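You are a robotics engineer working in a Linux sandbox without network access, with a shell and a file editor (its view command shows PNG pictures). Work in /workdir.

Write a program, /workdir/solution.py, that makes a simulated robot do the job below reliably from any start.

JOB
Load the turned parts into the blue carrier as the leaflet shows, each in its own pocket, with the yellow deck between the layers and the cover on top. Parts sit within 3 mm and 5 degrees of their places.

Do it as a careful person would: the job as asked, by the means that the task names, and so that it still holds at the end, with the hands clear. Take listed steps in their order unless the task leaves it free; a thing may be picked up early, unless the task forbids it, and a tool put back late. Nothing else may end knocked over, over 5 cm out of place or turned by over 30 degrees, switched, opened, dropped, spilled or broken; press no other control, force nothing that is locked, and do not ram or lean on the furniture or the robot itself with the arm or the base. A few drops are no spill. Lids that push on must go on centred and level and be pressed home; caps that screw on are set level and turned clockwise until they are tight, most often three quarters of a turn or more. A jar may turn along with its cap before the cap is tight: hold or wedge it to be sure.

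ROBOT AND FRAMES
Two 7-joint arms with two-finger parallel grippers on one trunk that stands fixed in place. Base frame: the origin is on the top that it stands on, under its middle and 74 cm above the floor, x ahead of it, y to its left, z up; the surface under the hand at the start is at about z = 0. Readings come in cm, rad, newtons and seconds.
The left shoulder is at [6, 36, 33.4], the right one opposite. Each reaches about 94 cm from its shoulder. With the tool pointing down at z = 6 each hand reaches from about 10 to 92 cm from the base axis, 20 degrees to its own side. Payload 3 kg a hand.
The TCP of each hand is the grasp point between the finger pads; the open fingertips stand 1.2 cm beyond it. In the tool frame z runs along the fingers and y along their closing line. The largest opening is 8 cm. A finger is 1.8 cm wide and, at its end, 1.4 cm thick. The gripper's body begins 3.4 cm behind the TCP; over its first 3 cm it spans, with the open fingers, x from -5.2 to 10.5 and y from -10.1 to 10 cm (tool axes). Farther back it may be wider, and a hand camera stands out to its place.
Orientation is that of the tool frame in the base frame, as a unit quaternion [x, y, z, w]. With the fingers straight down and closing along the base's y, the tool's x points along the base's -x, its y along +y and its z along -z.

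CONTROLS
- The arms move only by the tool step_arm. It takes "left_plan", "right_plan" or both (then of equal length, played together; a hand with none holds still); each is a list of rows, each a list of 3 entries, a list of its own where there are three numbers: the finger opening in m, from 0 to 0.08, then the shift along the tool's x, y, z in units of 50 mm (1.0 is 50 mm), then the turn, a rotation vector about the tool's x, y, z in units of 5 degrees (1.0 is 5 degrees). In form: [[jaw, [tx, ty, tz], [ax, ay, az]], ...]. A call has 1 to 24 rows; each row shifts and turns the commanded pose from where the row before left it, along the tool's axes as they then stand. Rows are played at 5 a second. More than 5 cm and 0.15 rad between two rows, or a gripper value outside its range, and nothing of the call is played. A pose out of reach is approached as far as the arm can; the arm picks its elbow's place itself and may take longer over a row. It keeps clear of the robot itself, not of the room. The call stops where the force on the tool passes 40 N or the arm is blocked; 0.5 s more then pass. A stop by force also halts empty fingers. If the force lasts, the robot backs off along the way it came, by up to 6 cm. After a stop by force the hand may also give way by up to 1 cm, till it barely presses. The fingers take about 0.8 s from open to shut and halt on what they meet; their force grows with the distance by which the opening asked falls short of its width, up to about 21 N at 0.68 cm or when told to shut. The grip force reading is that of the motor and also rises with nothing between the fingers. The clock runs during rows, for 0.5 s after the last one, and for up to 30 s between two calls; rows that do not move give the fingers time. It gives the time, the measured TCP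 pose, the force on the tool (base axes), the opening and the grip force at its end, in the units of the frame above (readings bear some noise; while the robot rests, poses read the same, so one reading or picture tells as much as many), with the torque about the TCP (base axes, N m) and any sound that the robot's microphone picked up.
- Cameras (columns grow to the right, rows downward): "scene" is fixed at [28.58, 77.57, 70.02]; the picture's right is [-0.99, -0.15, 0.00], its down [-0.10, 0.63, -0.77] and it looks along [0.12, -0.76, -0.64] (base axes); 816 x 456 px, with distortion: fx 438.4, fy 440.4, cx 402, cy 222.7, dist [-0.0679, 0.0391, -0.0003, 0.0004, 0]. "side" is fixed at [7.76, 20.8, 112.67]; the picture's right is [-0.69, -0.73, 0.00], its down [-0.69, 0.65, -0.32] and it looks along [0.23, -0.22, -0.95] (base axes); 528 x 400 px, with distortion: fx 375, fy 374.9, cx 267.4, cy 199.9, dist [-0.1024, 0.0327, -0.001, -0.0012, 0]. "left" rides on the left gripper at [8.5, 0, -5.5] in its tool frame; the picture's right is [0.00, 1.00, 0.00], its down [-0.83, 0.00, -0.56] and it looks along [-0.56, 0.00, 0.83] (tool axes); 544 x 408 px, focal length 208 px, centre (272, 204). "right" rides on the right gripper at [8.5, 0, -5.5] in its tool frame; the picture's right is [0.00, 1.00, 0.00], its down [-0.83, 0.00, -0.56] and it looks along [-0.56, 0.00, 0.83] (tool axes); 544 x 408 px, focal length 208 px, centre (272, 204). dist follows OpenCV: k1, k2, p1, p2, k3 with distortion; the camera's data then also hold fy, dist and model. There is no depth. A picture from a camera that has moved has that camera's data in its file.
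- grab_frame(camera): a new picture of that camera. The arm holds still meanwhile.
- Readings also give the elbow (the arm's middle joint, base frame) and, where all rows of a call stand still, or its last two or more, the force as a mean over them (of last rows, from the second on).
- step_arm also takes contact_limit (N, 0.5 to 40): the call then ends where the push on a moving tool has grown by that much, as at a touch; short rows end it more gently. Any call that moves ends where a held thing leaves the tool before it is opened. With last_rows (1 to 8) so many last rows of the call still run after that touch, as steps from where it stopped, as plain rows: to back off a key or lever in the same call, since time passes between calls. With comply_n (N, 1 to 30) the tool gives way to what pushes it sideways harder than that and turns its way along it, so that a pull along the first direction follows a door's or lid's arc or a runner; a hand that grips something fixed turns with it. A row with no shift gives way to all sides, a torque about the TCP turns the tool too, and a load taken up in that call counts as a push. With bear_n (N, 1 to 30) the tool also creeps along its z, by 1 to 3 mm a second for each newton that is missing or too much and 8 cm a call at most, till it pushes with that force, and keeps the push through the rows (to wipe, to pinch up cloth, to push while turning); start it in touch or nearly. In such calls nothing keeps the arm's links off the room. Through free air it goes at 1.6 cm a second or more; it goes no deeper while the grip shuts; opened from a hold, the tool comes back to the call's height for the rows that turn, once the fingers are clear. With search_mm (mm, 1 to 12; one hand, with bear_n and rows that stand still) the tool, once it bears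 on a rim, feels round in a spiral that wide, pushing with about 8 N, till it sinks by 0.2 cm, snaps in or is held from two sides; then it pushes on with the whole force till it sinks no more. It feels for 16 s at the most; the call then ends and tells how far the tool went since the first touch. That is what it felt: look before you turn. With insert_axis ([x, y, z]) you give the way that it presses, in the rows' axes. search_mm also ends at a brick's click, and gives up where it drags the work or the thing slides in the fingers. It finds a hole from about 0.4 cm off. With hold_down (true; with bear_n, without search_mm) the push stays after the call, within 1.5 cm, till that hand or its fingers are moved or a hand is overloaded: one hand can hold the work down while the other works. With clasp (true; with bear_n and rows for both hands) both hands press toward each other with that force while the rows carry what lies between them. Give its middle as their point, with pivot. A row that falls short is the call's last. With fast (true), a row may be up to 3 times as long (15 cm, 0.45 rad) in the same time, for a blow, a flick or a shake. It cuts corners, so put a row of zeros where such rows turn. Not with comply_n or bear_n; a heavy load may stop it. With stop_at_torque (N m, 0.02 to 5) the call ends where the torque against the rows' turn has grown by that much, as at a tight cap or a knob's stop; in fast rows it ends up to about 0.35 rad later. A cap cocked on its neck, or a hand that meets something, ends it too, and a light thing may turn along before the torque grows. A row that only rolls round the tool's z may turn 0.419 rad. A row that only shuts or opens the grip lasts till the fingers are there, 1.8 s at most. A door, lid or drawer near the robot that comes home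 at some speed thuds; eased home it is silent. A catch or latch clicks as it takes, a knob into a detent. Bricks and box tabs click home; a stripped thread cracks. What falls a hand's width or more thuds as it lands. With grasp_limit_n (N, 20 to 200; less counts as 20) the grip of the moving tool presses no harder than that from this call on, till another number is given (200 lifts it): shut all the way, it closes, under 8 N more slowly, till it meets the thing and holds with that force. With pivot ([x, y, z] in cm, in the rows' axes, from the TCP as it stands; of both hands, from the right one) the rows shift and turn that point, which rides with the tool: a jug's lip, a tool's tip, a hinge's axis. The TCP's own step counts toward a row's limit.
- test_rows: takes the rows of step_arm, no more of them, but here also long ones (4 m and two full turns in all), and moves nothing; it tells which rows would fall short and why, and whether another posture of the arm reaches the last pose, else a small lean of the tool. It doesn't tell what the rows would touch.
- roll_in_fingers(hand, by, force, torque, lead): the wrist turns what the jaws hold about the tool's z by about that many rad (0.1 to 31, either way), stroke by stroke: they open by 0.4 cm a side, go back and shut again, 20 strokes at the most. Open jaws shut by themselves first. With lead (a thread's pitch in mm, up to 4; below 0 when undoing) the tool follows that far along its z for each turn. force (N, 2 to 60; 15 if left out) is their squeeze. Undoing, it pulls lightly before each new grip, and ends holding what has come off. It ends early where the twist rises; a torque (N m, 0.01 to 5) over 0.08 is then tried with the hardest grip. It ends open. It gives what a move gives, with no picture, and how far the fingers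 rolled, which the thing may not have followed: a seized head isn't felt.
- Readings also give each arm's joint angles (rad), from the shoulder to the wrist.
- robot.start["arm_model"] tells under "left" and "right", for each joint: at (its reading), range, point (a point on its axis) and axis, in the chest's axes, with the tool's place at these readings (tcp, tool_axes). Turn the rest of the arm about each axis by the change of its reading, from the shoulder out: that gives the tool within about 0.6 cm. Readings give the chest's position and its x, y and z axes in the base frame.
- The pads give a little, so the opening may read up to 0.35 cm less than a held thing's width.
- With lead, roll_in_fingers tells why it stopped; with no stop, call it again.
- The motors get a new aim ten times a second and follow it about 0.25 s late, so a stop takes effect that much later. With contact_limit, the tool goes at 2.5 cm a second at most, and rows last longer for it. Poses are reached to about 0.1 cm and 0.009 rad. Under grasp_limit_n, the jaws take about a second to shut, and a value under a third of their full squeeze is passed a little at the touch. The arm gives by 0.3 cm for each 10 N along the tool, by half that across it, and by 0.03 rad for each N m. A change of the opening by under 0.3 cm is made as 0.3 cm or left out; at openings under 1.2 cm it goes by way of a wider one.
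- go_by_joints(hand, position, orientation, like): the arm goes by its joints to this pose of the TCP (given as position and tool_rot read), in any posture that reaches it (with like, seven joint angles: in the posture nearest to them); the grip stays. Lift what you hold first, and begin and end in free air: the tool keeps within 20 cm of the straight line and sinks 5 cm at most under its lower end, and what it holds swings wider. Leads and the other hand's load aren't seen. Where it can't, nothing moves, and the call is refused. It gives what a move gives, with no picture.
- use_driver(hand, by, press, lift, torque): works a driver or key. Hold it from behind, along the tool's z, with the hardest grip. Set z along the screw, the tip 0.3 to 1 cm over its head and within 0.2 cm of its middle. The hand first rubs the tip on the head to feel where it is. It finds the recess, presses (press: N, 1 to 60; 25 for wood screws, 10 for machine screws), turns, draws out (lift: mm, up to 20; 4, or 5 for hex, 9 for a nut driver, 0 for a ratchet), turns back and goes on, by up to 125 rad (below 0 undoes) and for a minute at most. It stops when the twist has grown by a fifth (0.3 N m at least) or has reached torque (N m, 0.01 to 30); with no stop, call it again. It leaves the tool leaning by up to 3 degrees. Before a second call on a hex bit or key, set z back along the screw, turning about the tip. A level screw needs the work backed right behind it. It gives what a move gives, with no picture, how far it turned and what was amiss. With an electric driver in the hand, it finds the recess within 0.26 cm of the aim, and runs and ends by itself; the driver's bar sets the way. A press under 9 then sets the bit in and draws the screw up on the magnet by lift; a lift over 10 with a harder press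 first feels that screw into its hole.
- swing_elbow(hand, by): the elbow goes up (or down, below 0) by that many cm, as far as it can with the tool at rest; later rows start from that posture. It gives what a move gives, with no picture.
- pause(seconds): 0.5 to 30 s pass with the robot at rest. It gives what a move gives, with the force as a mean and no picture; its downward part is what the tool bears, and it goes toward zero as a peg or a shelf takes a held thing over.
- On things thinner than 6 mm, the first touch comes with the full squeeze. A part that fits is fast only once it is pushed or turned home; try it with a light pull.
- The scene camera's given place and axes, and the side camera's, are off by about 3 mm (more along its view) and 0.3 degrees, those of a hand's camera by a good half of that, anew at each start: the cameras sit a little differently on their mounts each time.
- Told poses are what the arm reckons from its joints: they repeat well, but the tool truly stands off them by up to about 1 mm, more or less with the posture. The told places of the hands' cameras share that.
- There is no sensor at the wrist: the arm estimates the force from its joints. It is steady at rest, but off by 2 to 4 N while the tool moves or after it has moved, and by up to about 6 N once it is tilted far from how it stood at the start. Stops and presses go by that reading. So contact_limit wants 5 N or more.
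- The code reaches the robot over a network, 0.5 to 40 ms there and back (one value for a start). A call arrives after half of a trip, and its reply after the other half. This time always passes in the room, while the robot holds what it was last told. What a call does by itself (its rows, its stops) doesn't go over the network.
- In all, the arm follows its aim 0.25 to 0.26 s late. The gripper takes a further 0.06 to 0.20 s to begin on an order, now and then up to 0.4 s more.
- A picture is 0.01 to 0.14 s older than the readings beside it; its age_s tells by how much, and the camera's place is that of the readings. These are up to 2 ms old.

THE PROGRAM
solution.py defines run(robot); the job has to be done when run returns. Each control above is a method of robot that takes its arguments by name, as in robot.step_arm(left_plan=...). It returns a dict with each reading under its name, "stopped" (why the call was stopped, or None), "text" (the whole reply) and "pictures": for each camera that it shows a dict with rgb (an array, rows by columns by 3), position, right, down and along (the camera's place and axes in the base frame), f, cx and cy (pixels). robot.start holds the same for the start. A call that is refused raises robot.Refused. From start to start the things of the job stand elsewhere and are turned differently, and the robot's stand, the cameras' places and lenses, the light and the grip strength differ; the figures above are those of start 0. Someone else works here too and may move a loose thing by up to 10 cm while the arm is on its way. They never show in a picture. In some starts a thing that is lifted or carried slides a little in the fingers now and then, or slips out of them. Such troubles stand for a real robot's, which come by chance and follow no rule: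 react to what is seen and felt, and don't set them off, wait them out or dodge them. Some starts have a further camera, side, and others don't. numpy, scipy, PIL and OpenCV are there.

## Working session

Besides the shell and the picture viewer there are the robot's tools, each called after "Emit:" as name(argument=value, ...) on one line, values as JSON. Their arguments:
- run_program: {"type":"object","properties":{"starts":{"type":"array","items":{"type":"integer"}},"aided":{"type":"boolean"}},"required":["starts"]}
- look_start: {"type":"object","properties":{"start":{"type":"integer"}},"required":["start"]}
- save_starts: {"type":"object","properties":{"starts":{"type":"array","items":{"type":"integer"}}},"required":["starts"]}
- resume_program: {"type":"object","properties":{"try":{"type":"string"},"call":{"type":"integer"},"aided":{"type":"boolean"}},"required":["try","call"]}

Start 0 reads:
clock: 0.0
left_position: [60.34, 32.13, 30.95]
left_tool_rot: [0.0, 1.0, 0.0, 0.0]
left_contact_force: [0.0, 0.0, 0.0]
left_moment: [0.0, 0.0, 0.0]
left_width: 8.01
left_gripper_force: 0.1
left_joint angles: [0.061, 0.014, 0.01, 2.112, 0.0, 1.014, 0.072]
left_elbow: [14.71, 35.4, 64.92]
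right_position: [54.13, -23.52, 34.99]
right_tool_rot: [0.0, 1.0, -0.001, 0.0]
right_contact_force: [0.0, 0.0, 0.0]
right_moment: [0.0, 0.0, 0.0]
right_width: 8.01
right_gripper_force: 0.2
right_joint angles: [0.155, -0.164, 0.096, 2.208, 0.014, 1.096, 0.243]
right_elbow: [8.8, -34.79, 65.9]
chest position: [0.0, -0.02, 33.4]
chest axes: [[1.0, -0.0004, 0.0], [0.0004, 1.0, 0.0], [0.0, 0.0, 1.0]]
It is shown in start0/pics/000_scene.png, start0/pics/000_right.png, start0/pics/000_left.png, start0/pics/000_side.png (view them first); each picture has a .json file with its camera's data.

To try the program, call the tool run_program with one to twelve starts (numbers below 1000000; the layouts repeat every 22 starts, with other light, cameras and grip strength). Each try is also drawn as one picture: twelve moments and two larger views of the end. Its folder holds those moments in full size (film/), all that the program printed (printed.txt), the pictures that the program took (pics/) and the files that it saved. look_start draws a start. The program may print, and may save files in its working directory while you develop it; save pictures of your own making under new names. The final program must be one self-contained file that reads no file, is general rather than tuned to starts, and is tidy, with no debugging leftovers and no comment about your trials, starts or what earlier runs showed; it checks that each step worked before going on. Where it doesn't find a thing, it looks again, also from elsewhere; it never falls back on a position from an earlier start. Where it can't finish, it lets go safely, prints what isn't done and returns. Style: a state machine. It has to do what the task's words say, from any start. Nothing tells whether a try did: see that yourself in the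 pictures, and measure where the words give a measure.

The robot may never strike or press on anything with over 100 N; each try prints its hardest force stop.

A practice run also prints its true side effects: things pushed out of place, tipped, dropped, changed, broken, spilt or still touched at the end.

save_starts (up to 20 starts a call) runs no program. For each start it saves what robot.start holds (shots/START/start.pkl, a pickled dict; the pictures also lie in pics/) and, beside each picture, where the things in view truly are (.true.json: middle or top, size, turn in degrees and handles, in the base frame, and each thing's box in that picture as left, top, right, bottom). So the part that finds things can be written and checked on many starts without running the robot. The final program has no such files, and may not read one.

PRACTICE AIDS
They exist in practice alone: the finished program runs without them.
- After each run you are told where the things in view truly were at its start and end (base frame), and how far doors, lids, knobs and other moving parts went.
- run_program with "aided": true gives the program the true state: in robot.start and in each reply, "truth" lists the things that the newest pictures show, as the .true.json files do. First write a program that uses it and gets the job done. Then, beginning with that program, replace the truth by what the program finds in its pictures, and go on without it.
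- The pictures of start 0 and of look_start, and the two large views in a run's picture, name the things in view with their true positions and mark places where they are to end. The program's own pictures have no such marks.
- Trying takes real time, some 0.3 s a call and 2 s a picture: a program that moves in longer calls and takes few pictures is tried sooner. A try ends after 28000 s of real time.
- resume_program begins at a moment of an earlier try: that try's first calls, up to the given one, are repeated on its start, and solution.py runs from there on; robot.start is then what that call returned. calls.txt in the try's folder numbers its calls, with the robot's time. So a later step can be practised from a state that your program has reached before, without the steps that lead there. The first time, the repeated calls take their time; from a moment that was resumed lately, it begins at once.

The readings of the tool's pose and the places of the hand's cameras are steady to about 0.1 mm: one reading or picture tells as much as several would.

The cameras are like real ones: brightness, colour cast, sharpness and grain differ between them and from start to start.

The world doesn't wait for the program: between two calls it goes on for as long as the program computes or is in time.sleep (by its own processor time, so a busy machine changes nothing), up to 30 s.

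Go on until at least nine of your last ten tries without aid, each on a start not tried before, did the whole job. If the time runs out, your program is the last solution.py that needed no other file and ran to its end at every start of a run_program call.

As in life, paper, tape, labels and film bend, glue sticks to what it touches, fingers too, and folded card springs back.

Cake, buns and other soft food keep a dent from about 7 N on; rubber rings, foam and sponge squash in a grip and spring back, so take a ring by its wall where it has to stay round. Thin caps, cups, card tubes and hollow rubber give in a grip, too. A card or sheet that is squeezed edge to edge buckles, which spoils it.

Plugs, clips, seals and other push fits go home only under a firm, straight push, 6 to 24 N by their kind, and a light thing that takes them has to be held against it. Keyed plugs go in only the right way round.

```bash
cd /workdir; ls -laR . | head -50; cat start0/pics/*.json; nproc; free -g
```

```text
.:
total 16
drwxr-xr-x  4 agent agent 4096 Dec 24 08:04 .
drwxr-xr-x 22 root  root  4096 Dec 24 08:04 ..
drwxr-xr-x  2 agent agent 4096 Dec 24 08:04 pics
drwxr-xr-x  3 agent agent 4096 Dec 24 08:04 start0

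./pics:
total 8
drwxr-xr-x 2 agent agent 4096 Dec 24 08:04 .
drwxr-xr-x 4 agent agent 4096 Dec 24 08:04 ..

./start0:
total 12
drwxr-xr-x 3 agent agent 4096 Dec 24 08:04 .
drwxr-xr-x 4 agent agent 4096 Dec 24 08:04 ..
drwxr-xr-x 2 agent agent 4096 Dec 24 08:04 pics

./start0/pics:
total 1460
drwxr-xr-x 2 agent agent   4096 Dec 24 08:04 .
drwxr-xr-x 3 agent agent   4096 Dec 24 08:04 ..
-rw-r--r-- 1 agent agent    193 Jan  1  1970 000_left.json
-rw-r--r-- 1 agent agent 284417 Jan  1  1970 000_left.png
-rw-r--r-- 1 agent agent    194 Jan  1  1970 000_right.json
-rw-r--r-- 1 agent agent 295739 Jan  1  1970 000_right.png
-rw-r--r-- 1 agent agent    275 Jan  1  1970 000_scene.json
-rw-r--r-- 1 agent agent 514563 Jan  1  1970 000_scene.png
-rw-r--r-- 1 agent agent    273 Jan  1  1970 000_side.json
-rw-r--r-- 1 agent agent 366692 Jan  1  1970 000_side.png
{"position": [51.92, 32.13, 36.44], "right": [-0.0006, 1.0, 0.0013], "down": [0.8274, -0.0002, 0.5616], "along": [0.5616, 0.0014, -0.8274], "f": 208.4, "cx": 272.0, "cy": 204.0, "age_s": 0.031}{"position": [45.55, -23.55, 40.44], "right": [-0.002, 1.0, -0.0015], "down": [0.8274, 0.0025, 0.5615], "along": [0.5615, -0.0002, -0.8274], "f": 208.4, "cx": 272.0, "cy": 204.0, "age_s": 0.031}{"position": [28.58, 77.57, 70.02], "right": [-0.9884, -0.1518, 0.0], "down": [-0.0966, 0.6292, -0.7712], "along": [0.1171, -0.7622, -0.6366], "f": 438.4, "cx": 402.0, "cy": 222.7, "fy": 440.4, "dist": [-0.0679, 0.0391, -0.0003, 0.0004, 0], "model": "radial", "age_s": 0.069}{"position": [7.76, 20.8, 112.67], "right": [-0.685, -0.7285, 0.0], "down": [-0.6903, 0.6491, -0.3194], "along": [0.2327, -0.2188, -0.9476], "f": 375.0, "cx": 267.4, "cy": 199.9, "fy": 374.9, "dist": [-0.1024, 0.0327, -0.001, -0.0012, 0], "model": "radial", "age_s": 0.101}2
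               total        used        free      shared  buff/cache   available
Mem:               3           0           3           0           0           3
Swap:              0           0           0
```

View /workdir/start0/pics/000_scene.png

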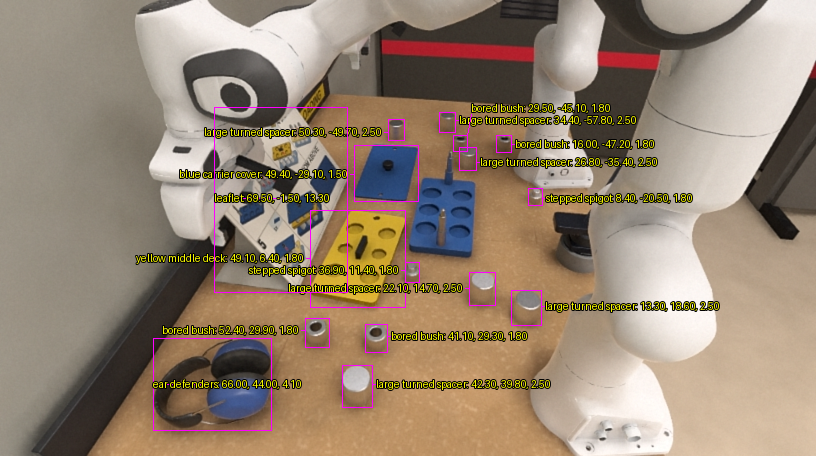

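View /workdir/start0/pics/000_right.png

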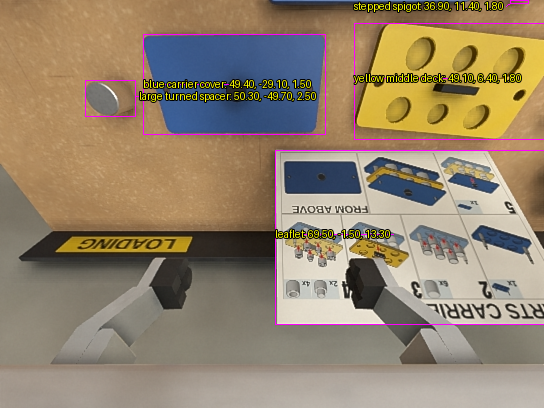

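View /workdir/start0/pics/000_left.png

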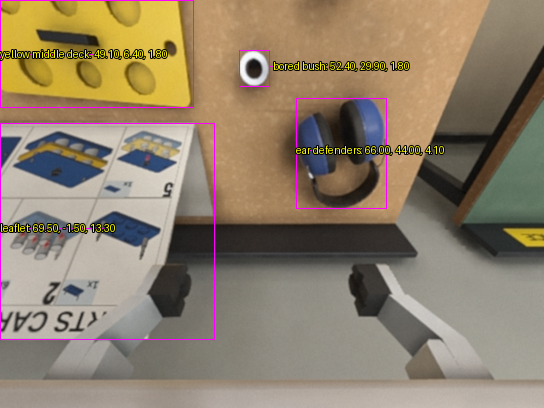

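View /workdir/start0/pics/000_side.png

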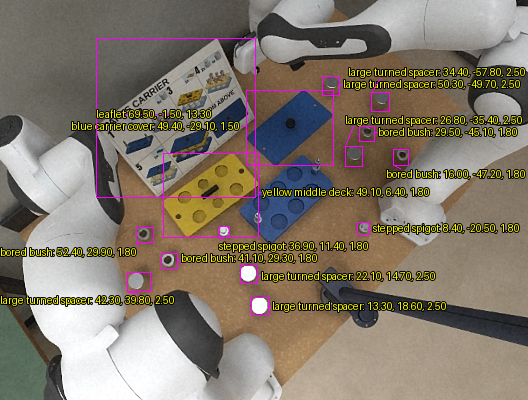

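Emit:
save_starts(starts=[0,1,2,3,4,5,6,7,8,9,10,11,12,13,14,15,16,17,18,19])

```text
shots/0: start.pkl, pics/000_scene.true.json, pics/000_right.true.json, pics/000_left.true.json, pics/000_side.true.json
shots/1: start.pkl, pics/000_scene.true.json, pics/000_right.true.json, pics/000_left.true.json, pics/000_side.true.json
shots/2: start.pkl, pics/000_scene.true.json, pics/000_right.true.json, pics/000_left.true.json, pics/000_side.true.json
shots/3: start.pkl, pics/000_scene.true.json, pics/000_right.true.json, pics/000_left.true.json, pics/000_side.true.json
shots/4: start.pkl, pics/000_scene.true.json, pics/000_right.true.json, pics/000_left.true.json, pics/000_side.true.json
shots/5: start.pkl, pics/000_scene.true.json, pics/000_right.true.json, pics/000_left.true.json, pics/000_side.true.json
shots/6: start.pkl, pics/000_scene.true.json, pics/000_right.true.json, pics/000_left.true.json, pics/000_side.true.json
shots/7: start.pkl, pics/000_scene.true.json, pics/000_right.true.json, pics/000_left.true.json, pics/000_side.true.json
shots/8: start.pkl, pics/000_scene.true.json, pics/000_right.true.json, pics/000_left.true.json, pics/000_side.true.json
shots/9: start.pkl, pics/000_scene.true.json, pics/000_right.true.json, pics/000_left.true.json, pics/000_side.true.json
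shots/10: start.pkl, pics/000_scene.true.json, pics/000_right.true.json, pics/000_left.true.json, pics/000_side.true.json
shots/11: start.pkl, pics/000_scene.true.json, pics/000_right.true.json, pics/000_left.true.json, pics/000_side.true.json
shots/12: start.pkl, pics/000_scene.true.json, pics/000_right.true.json, pics/000_left.true.json, pics/000_side.true.json
shots/13: start.pkl, pics/000_scene.true.json, pics/000_right.true.json, pics/000_left.true.json, pics/000_side.true.json
shots/14: start.pkl, pics/000_scene.true.json, pics/000_right.true.json, pics/000_left.true.json, pics/000_side.true.json
shots/15: start.pkl, pics/000_scene.true.json, pics/000_right.true.json, pics/000_left.true.json, pics/000_side.true.json
shots/16: start.pkl, pics/000_scene.true.json, pics/000_right.true.json, pics/000_left.true.json, pics/000_side.true.json
shots/17: start.pkl, pics/000_scene.true.json, pics/000_right.true.json, pics/000_left.true.json, pics/000_side.true.json
shots/18: start.pkl, pics/000_scene.true.json, pics/000_right.true.json, pics/000_left.true.json, pics/000_side.true.json
shots/19: start.pkl, pics/000_scene.true.json, pics/000_right.true.json, pics/000_left.true.json, pics/000_side.true.json
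```

Emit:
save_starts(starts=[20,21,22,23,24,25,26,27,28,29,30,31,32,33,34,35,36,37,38,39])

```text
shots/20: start.pkl, pics/000_scene.true.json, pics/000_right.true.json, pics/000_left.true.json, pics/000_side.true.json
shots/21: start.pkl, pics/000_scene.true.json, pics/000_right.true.json, pics/000_left.true.json, pics/000_side.true.json
shots/22: start.pkl, pics/000_scene.true.json, pics/000_right.true.json, pics/000_left.true.json, pics/000_side.true.json
shots/23: start.pkl, pics/000_scene.true.json, pics/000_right.true.json, pics/000_left.true.json, pics/000_side.true.json
shots/24: start.pkl, pics/000_scene.true.json, pics/000_right.true.json, pics/000_left.true.json, pics/000_side.true.json
shots/25: start.pkl, pics/000_scene.true.json, pics/000_right.true.json, pics/000_left.true.json, pics/000_side.true.json
shots/26: start.pkl, pics/000_scene.true.json, pics/000_right.true.json, pics/000_left.true.json, pics/000_side.true.json
shots/27: start.pkl, pics/000_scene.true.json, pics/000_right.true.json, pics/000_left.true.json, pics/000_side.true.json
shots/28: start.pkl, pics/000_scene.true.json, pics/000_right.true.json, pics/000_left.true.json, pics/000_side.true.json
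shots/29: start.pkl, pics/000_scene.true.json, pics/000_right.true.json, pics/000_left.true.json, pics/000_side.true.json
shots/30: start.pkl, pics/000_scene.true.json, pics/000_right.true.json, pics/000_left.true.json, pics/000_side.true.json
shots/31: start.pkl, pics/000_scene.true.json, pics/000_right.true.json, pics/000_left.true.json, pics/000_side.true.json
shots/32: start.pkl, pics/000_scene.true.json, pics/000_right.true.json, pics/000_left.true.json, pics/000_side.true.json
shots/33: start.pkl, pics/000_scene.true.json, pics/000_right.true.json, pics/000_left.true.json, pics/000_side.true.json
shots/34: start.pkl, pics/000_scene.true.json, pics/000_right.true.json, pics/000_left.true.json, pics/000_side.true.json
shots/35: start.pkl, pics/000_scene.true.json, pics/000_right.true.json, pics/000_left.true.json, pics/000_side.true.json
shots/36: start.pkl, pics/000_scene.true.json, pics/000_right.true.json, pics/000_left.true.json, pics/000_side.true.json
shots/37: start.pkl, pics/000_scene.true.json, pics/000_right.true.json, pics/000_left.true.json, pics/000_side.true.json
shots/38: start.pkl, pics/000_scene.true.json, pics/000_right.true.json, pics/000_left.true.json, pics/000_side.true.json
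shots/39: start.pkl, pics/000_scene.true.json, pics/000_right.true.json, pics/000_left.true.json, pics/000_side.true.json
```

```bash
cd /workdir; ls -R shots/0; cat shots/0/pics/000_scene.true.json; echo; cat shots/0/pics/000_side.true.json; python3 -c "
import pickle
d=pickle.load(open('shots/0/start.pkl','rb'))
for k,v in d.items():
    if k=='pictures':
        for c,p in v.items(): print(c,{a:(b if a!='rgb' else b.shape) for a,b in p.items()})
    else: print(k,repr(v))
"; python3 -c "import cv2,scipy,numpy,sys;print(cv2.__version__,scipy.__version__,numpy.__version__,sys.version)"; pip list 2>/dev/null
```

```text
shots/0:
pics
start.pkl

shots/0/pics:
000_left.json
000_left.png
000_left.true.json
000_right.json
000_right.png
000_right.true.json
000_scene.json
000_scene.png
000_scene.true.json
000_side.json
000_side.png
000_side.true.json
{"time_s": 0.0, "things": [{"name": "yellow middle deck", "centre": [49.1, 6.4, 1.8], "size": [28.0, 14.5, 3.6], "yaw": -95.0, "tilt": 0, "foot_top_z": [0.0, 3.6], "box": [310, 210, 405, 307]}, {"name": "blue carrier cover", "centre": [49.4, -29.1, 1.5], "size": [28.0, 14.5, 3.0], "yaw": -90.0, "tilt": 0, "foot_top_z": [0.0, 3.0], "box": [354, 145, 418, 201]}, {"name": "large turned spacer", "centre": [42.3, 39.8, 2.5], "size": [4.8, 4.8, 5.0], "yaw": -90.0, "tilt": 0, "foot_top_z": [0.0, 5.0], "box": [342, 365, 372, 407]}, {"name": "bored bush", "centre": [41.1, 29.3, 1.8], "size": [4.0, 4.0, 3.6], "yaw": -33.0, "tilt": 0, "foot_top_z": [0.0, 3.6], "box": [365, 324, 387, 352]}, {"name": "large turned spacer", "centre": [13.3, 18.6, 2.5], "size": [4.8, 4.8, 5.0], "yaw": -15.0, "tilt": 0, "foot_top_z": [0.0, 5.0], "box": [511, 290, 541, 325]}, {"name": "stepped spigot", "centre": [36.9, 11.4, 1.8], "size": [3.2, 3.2, 3.6], "yaw":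 93.0, "tilt": 0, "foot_top_z": [0.0, 3.6], "box": [405, 262, 419, 282]}, {"name": "large turned spacer", "centre": [22.1, 14.7, 2.5], "size": [4.8, 4.8, 5.0], "yaw": -145.0, "tilt": 0, "foot_top_z": [0.0, 5.0], "box": [469, 272, 495, 305]}, {"name": "bored bush", "centre": [16.0, -47.2, 1.8], "size": [4.0, 4.0, 3.6], "yaw": 37.0, "tilt": 0, "foot_top_z": [0.0, 3.6], "box": [496, 135, 511, 152]}, {"name": "large turned spacer", "centre": [50.3, -49.7, 2.5], "size": [4.8, 4.8, 5.0], "yaw": -170.0, "tilt": 0, "foot_top_z": [0.0, 5.0], "box": [388, 119, 404, 140]}, {"name": "bored bush", "centre": [52.4, 29.9, 1.8], "size": [4.0, 4.0, 3.6], "yaw": -154.0, "tilt": 0, "foot_top_z": [0.0, 3.6], "box": [305, 318, 329, 347]}, {"name": "large turned spacer", "centre": [26.8, -35.4, 2.5], "size": [4.8, 4.8, 5.0], "yaw": 152.0, "tilt": 0, "foot_top_z": [0.0, 5.0], "box": [459, 147, 476, 170]}, {"name": "stepped spigot", "centre": [8.4, -20.5, 1.8], "size": [3.2, 3.2, 3.6], "yaw": 153.0, "tilt": 0, "foot_top_z": [0.0, 3.6], "box": [528, 188, 542, 205]}, {"name": "large turned spacer", "centre": [34.4, -57.8, 2.5], "size": [4.8, 4.8, 5.0], "yaw": -87.0, "tilt": 0, "foot_top_z": [0.0, 5.0], "box": [439, 112, 455, 132]}, {"name": "bored bush", "centre": [29.5, -45.1, 1.8], "size": [4.0, 4.0, 3.6], "yaw": -15.0, "tilt": 0, "foot_top_z": [0.0, 3.6], "box": [453, 135, 467, 151]}, {"name": "ear defenders", "centre": [66.0, 44.0, 4.1], "size": [12.6, 19.1, 8.2], "yaw": -70.0, "tilt": 0, "foot_top_z": [0.0, 8.2], "handles": [[74.5, 47.0, 1.7]], "box": [153, 338, 271, 430]}, {"name": "leaflet", "centre": [69.5, -1.5, 13.3], "size": [42.0, 19.3, 26.5], "yaw": -90.0, "tilt": 0, "foot_top_z": [0.0, 26.5], "box": [214, 107, 347, 292]}]}
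{"time_s": 0.0, "things": [{"name": "yellow middle deck", "centre": [49.1, 6.4, 1.8], "size": [28.0, 14.5, 3.6], "yaw": -95.0, "tilt": 0, "foot_top_z": [0.0, 3.6], "box": [163, 153, 258, 237]}, {"name": "blue carrier cover", "centre": [49.4, -29.1, 1.5], "size": [28.0, 14.5, 3.0], "yaw": -90.0, "tilt": 0, "foot_top_z": [0.0, 3.0], "box": [246, 90, 333, 165]}, {"name": "large turned spacer", "centre": [42.3, 39.8, 2.5], "size": [4.8, 4.8, 5.0], "yaw": -90.0, "tilt": 0, "foot_top_z": [0.0, 5.0], "box": [127, 272, 150, 291]}, {"name": "bored bush", "centre": [41.1, 29.3, 1.8], "size": [4.0, 4.0, 3.6], "yaw": -33.0, "tilt": 0, "foot_top_z": [0.0, 3.6], "box": [161, 253, 177, 268]}, {"name": "large turned spacer", "centre": [13.3, 18.6, 2.5], "size": [4.8, 4.8, 5.0], "yaw": -15.0, "tilt": 0, "foot_top_z": [0.0, 5.0], "box": [251, 297, 268, 315]}, {"name": "stepped spigot", "centre": [36.9, 11.4, 1.8], "size": [3.2, 3.2, 3.6], "yaw": 93.0, "tilt": 0, "foot_top_z": [0.0, 3.6], "box": [219, 226, 229, 237]}, {"name": "large turned spacer", "centre": [22.1, 14.7, 2.5], "size": [4.8, 4.8, 5.0], "yaw": -145.0, "tilt": 0, "foot_top_z": [0.0, 5.0], "box": [240, 265, 257, 283]}, {"name": "bored bush", "centre": [16.0, -47.2, 1.8], "size": [4.0, 4.0, 3.6], "yaw": 37.0, "tilt": 0, "foot_top_z": [0.0, 3.6], "box": [393, 149, 408, 165]}, {"name": "large turned spacer", "centre": [50.3, -49.7, 2.5], "size": [4.8, 4.8, 5.0], "yaw": -170.0, "tilt": 0, "foot_top_z": [0.0, 5.0], "box": [322, 76, 339, 95]}, {"name": "bored bush", "centre": [52.4, 29.9, 1.8], "size": [4.0, 4.0, 3.6], "yaw": -154.0, "tilt": 0, "foot_top_z": [0.0, 3.6], "box": [136, 227, 153, 242]}, {"name": "large turned spacer", "centre": [26.8, -35.4, 2.5], "size": [4.8, 4.8, 5.0], "yaw": 152.0, "tilt": 0, "foot_top_z": [0.0, 5.0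], "box": [345, 146, 362, 166]}, {"name": "stepped spigot", "centre": [8.4, -20.5, 1.8], "size": [3.2, 3.2, 3.6], "yaw": 153.0, "tilt": 0, "foot_top_z": [0.0, 3.6], "box": [357, 222, 369, 234]}, {"name": "large turned spacer", "centre": [34.4, -57.8, 2.5], "size": [4.8, 4.8, 5.0], "yaw": -87.0, "tilt": 0, "foot_top_z": [0.0, 5.0], "box": [371, 92, 389, 111]}, {"name": "bored bush", "centre": [29.5, -45.1, 1.8], "size": [4.0, 4.0, 3.6], "yaw": -15.0, "tilt": 0, "foot_top_z": [0.0, 3.6], "box": [359, 126, 374, 141]}, {"name": "ear defenders", "centre": [66.0, 44.0, 4.1], "size": [12.6, 19.1, 8.2], "yaw": -70.0, "tilt": 0, "foot_top_z": [0.0, 8.2], "handles": [[74.5, 47.0, 1.7]]}, {"name": "leaflet", "centre": [69.5, -1.5, 13.3], "size": [42.0, 19.3, 26.5], "yaw": -90.0, "tilt": 0, "foot_top_z": [0.0, 26.5], "box": [96, 38, 255, 197]}]}stopped None
text 'clock: 0.0\nleft_position: [60.34, 32.13, 30.95]\nleft_tool_rot: [0.0, 1.0, 0.0, 0.0]\nleft_contact_force: [0.0, 0.0, 0.0]\nleft_moment: [0.0, 0.0, 0.0]\nleft_width: 8.01\nleft_gripper_force: 0.1\nleft_joint angles: [0.061, 0.014, 0.01, 2.112, 0.0, 1.014, 0.072]\nleft_elbow: [14.71, 35.4, 64.92]\nright_position: [54.13, -23.52, 34.99]\nright_tool_rot: [0.0, 1.0, -0.001, 0.0]\nright_contact_force: [0.0, 0.0, 0.0]\nright_moment: [0.0, 0.0, 0.0]\nright_width: 8.01\nright_gripper_force: 0.2\nright_joint angles: [0.155, -0.164, 0.096, 2.208, 0.014, 1.096, 0.243]\nright_elbow: [8.8, -34.79, 65.9]\nchest position: [0.0, -0.02, 33.4]\nchest axes: [[1.0, -0.0004, 0.0], [0.0004, 1.0, 0.0], [0.0, 0.0, 1.0]]'
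clock 0.0
left_position [60.34, 32.13, 30.95]
left_tool_rot [0.0, 1.0, 0.0, 0.0]
left_contact_force [0.0, 0.0, 0.0]
left_moment [0.0, 0.0, 0.0]
left_width 8.01
left_gripper_force 0.1
left_joint angles [0.061, 0.014, 0.01, 2.112, 0.0, 1.014, 0.072]
left_elbow [14.71, 35.4, 64.92]
right_position [54.13, -23.52, 34.99]
right_tool_rot [0.0, 1.0, -0.001, 0.0]
right_contact_force [0.0, 0.0, 0.0]
right_moment [0.0, 0.0, 0.0]
right_width 8.01
right_gripper_force 0.2
right_joint angles [0.155, -0.164, 0.096, 2.208, 0.014, 1.096, 0.243]
right_elbow [8.8, -34.79, 65.9]
chest position [0.0, -0.02, 33.4]
chest axes [[1.0, -0.0004, 0.0], [0.0004, 1.0, 0.0], [0.0, 0.0, 1.0]]
scene {'position': array([28.58, 77.57, 70.02]), 'right': array([-0.9884, -0.1518,  0.    ]), 'down': array([-0.0966,  0.6292, -0.7712]), 'along': array([ 0.1171, -0.7622, -0.6366]), 'f': 438.4, 'cx': 402.0, 'cy': 222.7, 'fy': 440.4, 'dist': array([-0.0679,  0.0391, -0.0003,  0.0004,  0.    ]), 'model': 'radial', 'age_s': 0.069, 'rgb': (456, 816, 3)}
right {'position': array([ 45.55, -23.55,  40.44]), 'right': array([-0.002 ,  1.    , -0.0015]), 'down': array([0.8274, 0.0025, 0.5615]), 'along': array([ 5.615e-01, -2.000e-04, -8.274e-01]), 'f': 208.4, 'cx': 272.0, 'cy': 204.0, 'age_s': 0.031, 'rgb': (408, 544, 3)}
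left {'position': array([51.92, 32.13, 36.44]), 'right': array([-6.0e-04,  1.0e+00,  1.3e-03]), 'down': array([ 8.274e-01, -2.000e-04,  5.616e-01]), 'along': array([ 0.5616,  0.0014, -0.8274]), 'f': 208.4, 'cx': 272.0, 'cy': 204.0, 'age_s': 0.031, 'rgb': (408, 544, 3)}
side {'position': array([  7.76,  20.8 , 112.67]), 'right': array([-0.685 , -0.7285,  0.    ]), 'down': array([-0.6903,  0.6491, -0.3194]), 'along': array([ 0.2327, -0.2188, -0.9476]), 'f': 375.0, 'cx': 267.4, 'cy': 199.9, 'fy': 374.9, 'dist': array([-0.1024,  0.0327, -0.001 , -0.0012,  0.    ]), 'model': 'radial', 'age_s': 0.101, 'rgb': (400, 528, 3)}
arm_model {'left': {'at': [0.06091, 0.01361, 0.01012, 2.11255, -0.00017, 1.01456, 0.07138], 'range': [[-2.86234, 2.86234], [-1.72788, 1.72788], [-2.86234, 2.86234], [0.10472, 3.03687], [-2.86234, 2.86234], [-0.57596, 3.12414], [-3.64774, 2.07694]], 'point': [[6.0, 36.0, 0.0], [6.0, 36.0, 0.0], [6.43, 35.97, 31.6], [14.66, 35.39, 31.49], [51.54, 32.76, 18.25], [51.54, 32.76, 18.25], [60.33, 32.13, 7.56]], 'axis': [[0.0, 0.0, -1.0], [0.0609, 0.9981, 0.0], [-0.0135, 0.0008, -0.9999], [0.0711, 0.9975, -0.0001], [-0.8476, 0.0605, 0.5273], [0.0712, 0.9975, 0.0], [-0.0008, 0.0, 1.0]], 'slides': [False, False, False, False, False, False, False], 'tcp': [60.33, 32.13, -2.44], 'tool_axes': [[-1.0, -0.0001, -0.0008], [-0.0001, 1.0, 0.0], [0.0008, 0.0, -1.0]]}, 'right': {'at': [0.15446, -0.16371, 0.09599, 2.20854, 0.01466, 1.09589, 0.24173], 'range': [[-2.86234, 2.86234], [-1.72788, 1.72788], [-2.86234, 2.86234], [0.10472, 3.03687], [-2.86234, 2.86234], [-0.57596, 3.12414], [-3.64774, 2.07694]], 'point': [[6.0, -36.0, 0.0], [6.0, -36.0, 0.0], [0.91, -36.79, 31.18], [8.8, -34.76, 32.52], [45.59, -25.57, 22.3], [45.59, -25.57, 22.3], [54.14, -23.48, 11.6]], 'axis': [[0.0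, 0.0, 1.0], [-0.1539, 0.9881, 0.0], [-0.161, -0.0251, 0.9866], [-0.2466, 0.969, -0.0156], [0.8637, 0.2124, -0.4571], [-0.2402, 0.9707, -0.0026], [0.0009, -0.0025, -1.0]], 'slides': [False, False, False, False, False, False, False], 'tcp': [54.15, -23.5, 1.6], 'tool_axes': [[-1.0, -0.0008, -0.0009], [-0.0008, 1.0, -0.0025], [0.0009, -0.0025, -1.0]]}}
4.12.0 1.16.1 2.3.5 3.13.15 (main, Aug  5 2026, 12:25:43) [GCC 15.3.0]
```

```bash
cd /workdir; cat > mont.py <<'E'
import pickle,sys,cv2,numpy as np
def load(s): return pickle.load(open(f'shots/{s}/start.pkl','rb'))
def mont(ims,cols,size=None):
    if size is None: size=(max(i.shape[1] for i in ims),max(i.shape[0] for i in ims))
    rows=(len(ims)+cols-1)//cols
    out=np.zeros((rows*size[1],cols*size[0],3),np.uint8)
    for k,i in enumerate(ims):
        s=min(size[0]/i.shape[1],size[1]/i.shape[0])
        j=cv2.resize(i,(int(i.shape[1]*s),int(i.shape[0]*s)),interpolation=cv2.INTER_AREA if s<1 else cv2.INTER_CUBIC)
        out[k//cols*size[1]:k//cols*size[1]+j.shape[0],k%cols*size[0]:k%cols*size[0]+j.shape[1]]=j
    return out
if __name__=='__main__':
    cam=sys.argv[1]; a,b=int(sys.argv[2]),int(sys.argv[3])
    ims=[]
    for s in range(a,b):
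        d=load(s)
        if cam in d['pictures']:
            im=d['pictures'][cam]['rgb'][:,:,::-1].copy()
            cv2.putText(im,str(s),(5,25),0,0.9,(0,255,0),2); ims.append(im)
    cv2.imwrite(sys.argv[4],mont(ims,3,(660,440)))
E
mkdir -p tmp; python3 mont.py scene 0 12 tmp/m1.png; python3 mont.py scene 12 24 tmp/m2.png; python3 mont.py side 0 12 tmp/m3.png
python3 - <<'E'
import json,glob,pickle
for s in range(40):
    d=pickle.load(open(f'/workdir/shots/{s}/start.pkl','rb'))
    print(s,d['left_position'],d['right_position'],d['chest position'],d['chest axes'][0],d['arm_model']['left']['point'][0],[(c,p['rgb'].shape[:2],p['f'],list(map(float,p['position'])) if c in('scene','side') else '') for c,p in d['pictures'].items()])
E
```

```text
0 [60.34, 32.13, 30.95] [54.13, -23.52, 34.99] [0.0, -0.02, 33.4] [1.0, -0.0004, 0.0] [6.0, 36.0, 0.0] [('scene', (456, 816), 438.4, [28.58, 77.57, 70.02]), ('right', (408, 544), 208.4, ''), ('left', (408, 544), 208.4, ''), ('side', (400, 528), 375.0, [7.76, 20.8, 112.67])]
1 [41.5, 52.81, 25.34] [52.43, 3.94, 28.01] [0.0, -0.01, 33.4] [1.0, -0.0004, 0.0] [6.0, 36.0, 0.0] [('scene', (456, 816), 365.3, [32.06, -56.92, 89.66]), ('right', (408, 544), 208.4, ''), ('left', (408, 544), 208.4, ''), ('side', (400, 528), 480.5, [9.47, 98.01, 37.25])]
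2 [58.59, 16.46, 31.39] [52.28, -26.23, 27.25] [0.01, -0.03, 33.4] [1.0, -0.0004, 0.0] [6.0, 36.0, 0.0] [('scene', (456, 816), 379.7, [4.82, -93.45, 84.65]), ('right', (408, 544), 208.4, ''), ('left', (408, 544), 208.4, ''), ('side', (400, 528), 420.1, [62.83, -109.23, 52.97])]
3 [54.3, 13.58, 26.56] [53.2, -41.66, 35.12] [0.0, -0.02, 33.41] [1.0, -0.0004, 0.0] [6.0, 36.0, 0.0] [('scene', (456, 816), 414.5, [41.16, -102.99, 75.02]), ('right', (408, 544), 208.4, ''), ('left', (408, 544), 208.4, ''), ('side', (400, 528), 485.9, [-102.07, -137.73, 65.65])]
4 [52.96, 18.14, 26.66] [60.85, -28.46, 30.16] [-0.02, 0.01, 33.4] [1.0, 0.0, 0.0] [6.0, 36.0, 0.0] [('scene', (456, 816), 414.1, [31.98, -78.15, 78.17]), ('right', (408, 544), 208.4, ''), ('left', (408, 544), 208.4, ''), ('side', (400, 528), 485.9, [-70.22, -135.22, 71.07])]
5 [62.24, 27.38, 28.05] [60.87, -19.36, 25.77] [0.01, 0.0, 33.4] [1.0, 0.0, 0.0] [6.0, 36.0, 0.0] [('scene', (456, 816), 425.7, [38.9, -77.74, 89.21]), ('right', (408, 544), 208.4, ''), ('left', (408, 544), 208.4, ''), ('side', (400, 528), 318.0, [7.19, 18.0, 112.45])]
6 [37.01, 56.07, 26.59] [48.4, 2.56, 29.2] [0.01, -0.0, 33.42] [1.0, -0.0004, 0.0] [6.0, 36.0, 0.0] [('scene', (456, 816), 404.8, [32.71, -68.77, 77.56]), ('right', (408, 544), 208.4, ''), ('left', (408, 544), 208.4, ''), ('side', (400, 528), 485.9, [-28.47, 125.58, 42.55])]
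7 [34.53, 44.99, 26.85] [48.47, 1.94, 26.82] [-0.0, 0.01, 33.39] [1.0, 0.0, 0.0] [6.0, 36.0, 0.0] [('scene', (456, 816), 574.8, [18.85, 130.02, 142.57]), ('right', (408, 544), 208.4, ''), ('left', (408, 544), 208.4, ''), ('side', (400, 528), 407.9, [11.42, 102.54, 46.29])]
8 [54.03, 9.55, 32.4] [52.0, -35.8, 26.64] [-0.0, -0.0, 33.41] [1.0, 0.0, 0.0] [6.0, 36.0, 0.0] [('scene', (456, 816), 445.5, [27.48, -101.83, 66.04]), ('right', (408, 544), 208.4, ''), ('left', (408, 544), 208.4, ''), ('side', (400, 528), 485.9, [-66.94, -160.79, 67.33])]
9 [61.55, 13.0, 30.8] [53.28, -41.75, 32.83] [-0.0, -0.0, 33.39] [1.0, 0.0, 0.0] [6.0, 36.0, 0.0] [('scene', (456, 816), 427.1, [8.28, -87.95, 96.19]), ('right', (408, 544), 208.4, ''), ('left', (408, 544), 208.4, ''), ('side', (400, 528), 429.5, [27.82, 70.56, 52.24])]
10 [50.49, 23.12, 34.58] [62.36, -28.52, 26.45] [0.01, -0.02, 33.39] [1.0, -0.0004, 0.0] [6.0, 36.0, 0.0] [('scene', (456, 816), 473.2, [26.52, 68.89, 74.25]), ('right', (408, 544), 208.4, ''), ('left', (408, 544), 208.4, ''), ('side', (400, 528), 483.2, [11.03, -110.02, 33.76])]
11 [59.22, -3.55, 29.32] [49.8, -48.81, 35.51] [0.02, -0.01, 33.42] [1.0, 0.0, 0.0] [6.0, 36.0, 0.0] [('scene', (456, 816), 438.0, [43.65, -110.92, 69.84]), ('right', (408, 544), 208.4, ''), ('left', (408, 544), 208.4, ''), ('side', (400, 528), 344.4, [9.2, -30.73, 122.25])]
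12 [41.06, 51.71, 35.49] [52.58, 0.14, 33.39] [-0.01, -0.01, 33.39] [1.0, -0.0004, 0.0] [6.0, 36.0, 0.0] [('scene', (456, 816), 417.2, [26.62, -67.11, 87.37]), ('right', (408, 544), 208.4, ''), ('left', (408, 544), 208.4, ''), ('side', (400, 528), 485.9, [-78.45, 129.24, 87.48])]
13 [37.39, 45.74, 29.07] [57.38, 9.96, 30.72] [-0.0, -0.01, 33.4] [1.0, -0.0004, 0.0] [6.0, 36.0, 0.0] [('scene', (456, 816), 420.6, [63.61, -68.18, 76.46]), ('right', (408, 544), 208.4, ''), ('left', (408, 544), 208.4, ''), ('side', (400, 528), 446.0, [9.53, 109.35, 43.25])]
14 [40.99, 50.01, 35.51] [54.81, 10.68, 27.09] [0.0, -0.01, 33.41] [1.0, -0.0004, 0.0] [6.0, 36.0, 0.0] [('scene', (456, 816), 574.8, [-77.85, 107.76, 124.11]), ('right', (408, 544), 208.4, ''), ('left', (408, 544), 208.4, ''), ('side', (400, 528), 451.2, [21.45, -95.46, 44.31])]
15 [48.8, 25.3, 27.53] [50.19, -15.5, 29.82] [-0.01, -0.01, 33.4] [1.0, 0.0, 0.0] [6.0, 36.0, 0.0] [('scene', (456, 816), 382.0, [16.53, -85.77, 81.38]), ('right', (408, 544), 208.4, ''), ('left', (408, 544), 208.4, ''), ('side', (400, 528), 485.9, [47.14, 112.57, 52.67])]
16 [57.27, 19.52, 26.37] [50.54, -27.17, 27.75] [-0.01, 0.01, 33.4] [1.0, 0.0, 0.0] [6.0, 36.0, 0.0] [('scene', (456, 816), 460.2, [11.15, -97.94, 78.63]), ('right', (408, 544), 208.4, ''), ('left', (408, 544), 208.4, ''), ('side', (400, 528), 485.9, [58.65, -142.93, 53.52])]
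17 [60.0, 17.98, 29.7] [58.79, -36.2, 32.3] [0.0, 0.01, 33.39] [1.0, 0.0, 0.0] [6.0, 36.0, 0.0] [('scene', (456, 816), 353.1, [32.09, -81.0, 96.15]), ('right', (408, 544), 208.4, ''), ('left', (408, 544), 208.4, ''), ('side', (400, 528), 440.3, [0.62, -108.82, 51.32])]
18 [19.28, 75.83, 25.4] [47.94, 6.99, 26.35] [-0.01, 0.01, 33.4] [1.0, -0.0004, 0.0] [6.0, 36.0, 0.0] [('scene', (456, 816), 574.8, [71.46, 145.68, 138.06]), ('right', (408, 544), 208.4, ''), ('left', (408, 544), 208.4, ''), ('side', (400, 528), 485.9, [-45.92, 121.87, 65.44])]
19 [62.92, 26.51, 25.58] [53.44, -26.47, 25.33] [0.01, 0.01, 33.38] [1.0, -0.0004, 0.0] [6.0, 36.0, 0.0] [('scene', (456, 816), 397.0, [28.14, -77.83, 87.44]), ('right', (408, 544), 208.4, ''), ('left', (408, 544), 208.4, ''), ('side', (400, 528), 409.3, [1.07, 77.68, 52.91])]
20 [51.89, 36.52, 27.87] [69.49, -35.92, 27.88] [0.01, -0.01, 33.4] [1.0, 0.0, 0.0] [6.0, 36.0, 0.0] [('scene', (456, 816), 574.8, [52.13, -116.23, 89.09]), ('right', (408, 544), 208.4, ''), ('left', (408, 544), 208.4, ''), ('side', (400, 528), 446.3, [17.92, -100.91, 42.17])]
21 [41.99, 49.29, 35.51] [47.58, 9.41, 25.34] [-0.02, 0.02, 33.4] [1.0, 0.0, 0.0] [6.0, 36.0, 0.0] [('scene', (456, 816), 574.8, [20.68, 127.54, 95.57]), ('right', (408, 544), 208.4, ''), ('left', (408, 544), 208.4, ''), ('side', (400, 528), 395.1, [11.63, -75.11, 48.78])]
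22 [54.59, 21.32, 30.11] [50.58, -19.04, 29.58] [-0.01, -0.0, 33.4] [1.0, -0.0004, 0.0] [6.0, 36.0, 0.0] [('scene', (456, 816), 574.8, [46.56, 100.34, 155.18]), ('right', (408, 544), 208.4, ''), ('left', (408, 544), 208.4, ''), ('side', (400, 528), 464.2, [5.93, 82.15, 55.2])]
23 [45.5, 49.47, 30.45] [51.03, 6.03, 25.44] [0.01, -0.03, 33.4] [1.0, -0.0004, 0.0] [6.0, 36.0, 0.0] [('scene', (456, 816), 550.2, [51.86, 6.35, 112.2]), ('right', (408, 544), 208.4, ''), ('left', (408, 544), 208.4, ''), ('side', (400, 528), 485.9, [10.12, 98.63, 34.37])]
24 [56.78, 20.39, 29.78] [58.0, -39.05, 30.09] [0.01, -0.02, 33.41] [1.0, 0.0, 0.0] [6.0, 36.0, 0.0] [('scene', (456, 816), 431.1, [41.22, 64.66, 74.13]), ('right', (408, 544), 208.4, ''), ('left', (408, 544), 208.4, ''), ('side', (400, 528), 395.2, [12.71, 3.95, 116.45])]
25 [55.84, 13.68, 35.01] [51.96, -35.41, 30.39] [-0.0, -0.01, 33.4] [1.0, -0.0004, 0.0] [6.0, 36.0, 0.0] [('scene', (456, 816), 387.8, [7.22, -85.29, 96.36]), ('right', (408, 544), 208.4, ''), ('left', (408, 544), 208.4, ''), ('side', (400, 528), 422.8, [48.04, -113.24, 50.56])]
26 [63.98, 20.65, 25.14] [57.38, -26.15, 25.4] [0.02, -0.0, 33.41] [1.0, 0.0, 0.0] [6.0, 36.0, 0.0] [('scene', (456, 816), 483.8, [15.98, 71.51, 71.86]), ('right', (408, 544), 208.4, ''), ('left', (408, 544), 208.4, ''), ('side', (400, 528), 409.8, [57.41, -86.59, 53.62])]
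27 [55.9, 22.3, 26.25] [61.8, -17.48, 27.32] [-0.02, -0.0, 33.41] [1.0, 0.0, 0.0] [6.0, 36.0, 0.0] [('scene', (456, 816), 574.8, [46.01, -124.46, 84.23]), ('right', (408, 544), 208.4, ''), ('left', (408, 544), 208.4, ''), ('side', (400, 528), 312.2, [10.47, 19.34, 112.7])]
28 [41.83, 51.36, 35.49] [55.11, 9.84, 34.98] [0.02, 0.0, 33.41] [1.0, -0.0004, 0.0] [6.0, 36.0, 0.0] [('scene', (456, 816), 413.3, [46.67, -67.13, 78.04]), ('right', (408, 544), 208.4, ''), ('left', (408, 544), 208.4, ''), ('side', (400, 528), 485.9, [-81.35, 197.52, 57.8])]
29 [47.05, 49.4, 35.43] [58.4, 0.22, 30.45] [0.01, 0.0, 33.39] [1.0, -0.0004, 0.0] [6.0, 36.0, 0.0] [('scene', (456, 816), 451.4, [59.28, -57.0, 80.19]), ('right', (408, 544), 208.4, ''), ('left', (408, 544), 208.4, ''), ('side', (400, 528), 485.9, [-124.2, 166.67, 69.69])]
30 [63.48, 16.97, 27.96] [53.72, -33.06, 32.35] [-0.01, -0.0, 33.42] [1.0, 0.0, 0.0] [6.0, 36.0, 0.0] [('scene', (456, 816), 393.2, [37.16, -77.14, 94.35]), ('right', (408, 544), 208.4, ''), ('left', (408, 544), 208.4, ''), ('side', (400, 528), 485.9, [-88.6, -144.27, 60.01])]
31 [53.48, 11.98, 31.05] [55.35, -37.26, 33.42] [0.01, -0.0, 33.4] [1.0, 0.0, 0.0] [6.0, 36.0, 0.0] [('scene', (456, 816), 433.4, [57.64, -104.06, 71.12]), ('right', (408, 544), 208.4, ''), ('left', (408, 544), 208.4, ''), ('side', (400, 528), 485.9, [-58.61, -171.04, 72.66])]
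32 [56.68, 28.96, 29.51] [63.86, -26.27, 33.54] [0.0, 0.02, 33.4] [1.0, 0.0, 0.0] [6.0, 36.0, 0.0] [('scene', (456, 816), 381.4, [51.53, -80.58, 88.39]), ('right', (408, 544), 208.4, ''), ('left', (408, 544), 208.4, ''), ('side', (400, 528), 387.0, [4.06, 74.72, 56.21])]
33 [66.67, 2.69, 28.27] [47.37, -42.62, 34.98] [0.0, -0.0, 33.41] [1.0, 0.0, 0.0] [6.0, 36.0, 0.0] [('scene', (456, 816), 427.4, [13.44, -90.57, 94.98]), ('right', (408, 544), 208.4, ''), ('left', (408, 544), 208.4, ''), ('side', (400, 528), 485.9, [-68.5, -110.88, 66.24])]
34 [42.52, 52.62, 35.5] [54.3, 3.88, 25.11] [-0.0, 0.0, 33.4] [1.0, -0.0004, 0.0] [6.0, 36.0, 0.0] [('scene', (456, 816), 574.8, [62.85, -103.69, 92.2]), ('right', (408, 544), 208.4, ''), ('left', (408, 544), 208.4, ''), ('side', (400, 528), 434.0, [12.87, -89.14, 39.92])]
35 [39.44, 55.39, 27.82] [47.88, 7.75, 27.28] [-0.0, 0.0, 33.41] [1.0, -0.0004, 0.0] [6.0, 36.0, 0.0] [('scene', (456, 816), 505.0, [19.5, -73.68, 77.67]), ('right', (408, 544), 208.4, ''), ('left', (408, 544), 208.4, ''), ('side', (400, 528), 485.9, [-78.82, 140.24, 76.5])]
36 [35.38, 53.03, 28.15] [48.43, 2.68, 34.99] [0.01, 0.01, 33.39] [1.0, 0.0, 0.0] [6.0, 36.0, 0.0] [('scene', (456, 816), 409.9, [26.85, -71.25, 89.95]), ('right', (408, 544), 208.4, ''), ('left', (408, 544), 208.4, ''), ('side', (400, 528), 485.9, [-88.05, 194.36, 84.48])]
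37 [59.09, 25.85, 26.24] [66.75, -15.53, 32.94] [-0.01, -0.01, 33.41] [1.0, 0.0, 0.0] [6.0, 36.0, 0.0] [('scene', (456, 816), 502.1, [68.42, -72.98, 90.18]), ('right', (408, 544), 208.4, ''), ('left', (408, 544), 208.4, ''), ('side', (400, 528), 392.5, [13.88, -101.29, 58.11])]
38 [57.79, 25.35, 31.76] [48.25, -23.97, 34.08] [-0.01, -0.0, 33.4] [1.0, 0.0, 0.0] [6.0, 36.0, 0.0] [('scene', (456, 816), 574.8, [58.25, 98.99, 159.93]), ('right', (408, 544), 208.4, ''), ('left', (408, 544), 208.4, ''), ('side', (400, 528), 438.3, [12.13, -110.9, 52.69])]
39 [65.99, 22.26, 30.82] [45.09, -29.09, 30.52] [0.0, 0.0, 33.42] [1.0, 0.0, 0.0] [6.0, 36.0, 0.0] [('scene', (456, 816), 418.6, [8.6, -90.63, 84.59]), ('right', (408, 544), 208.4, ''), ('left', (408, 544), 208.4, ''), ('side', (400, 528), 485.9, [-2.03, -144.84, 52.32])]
```

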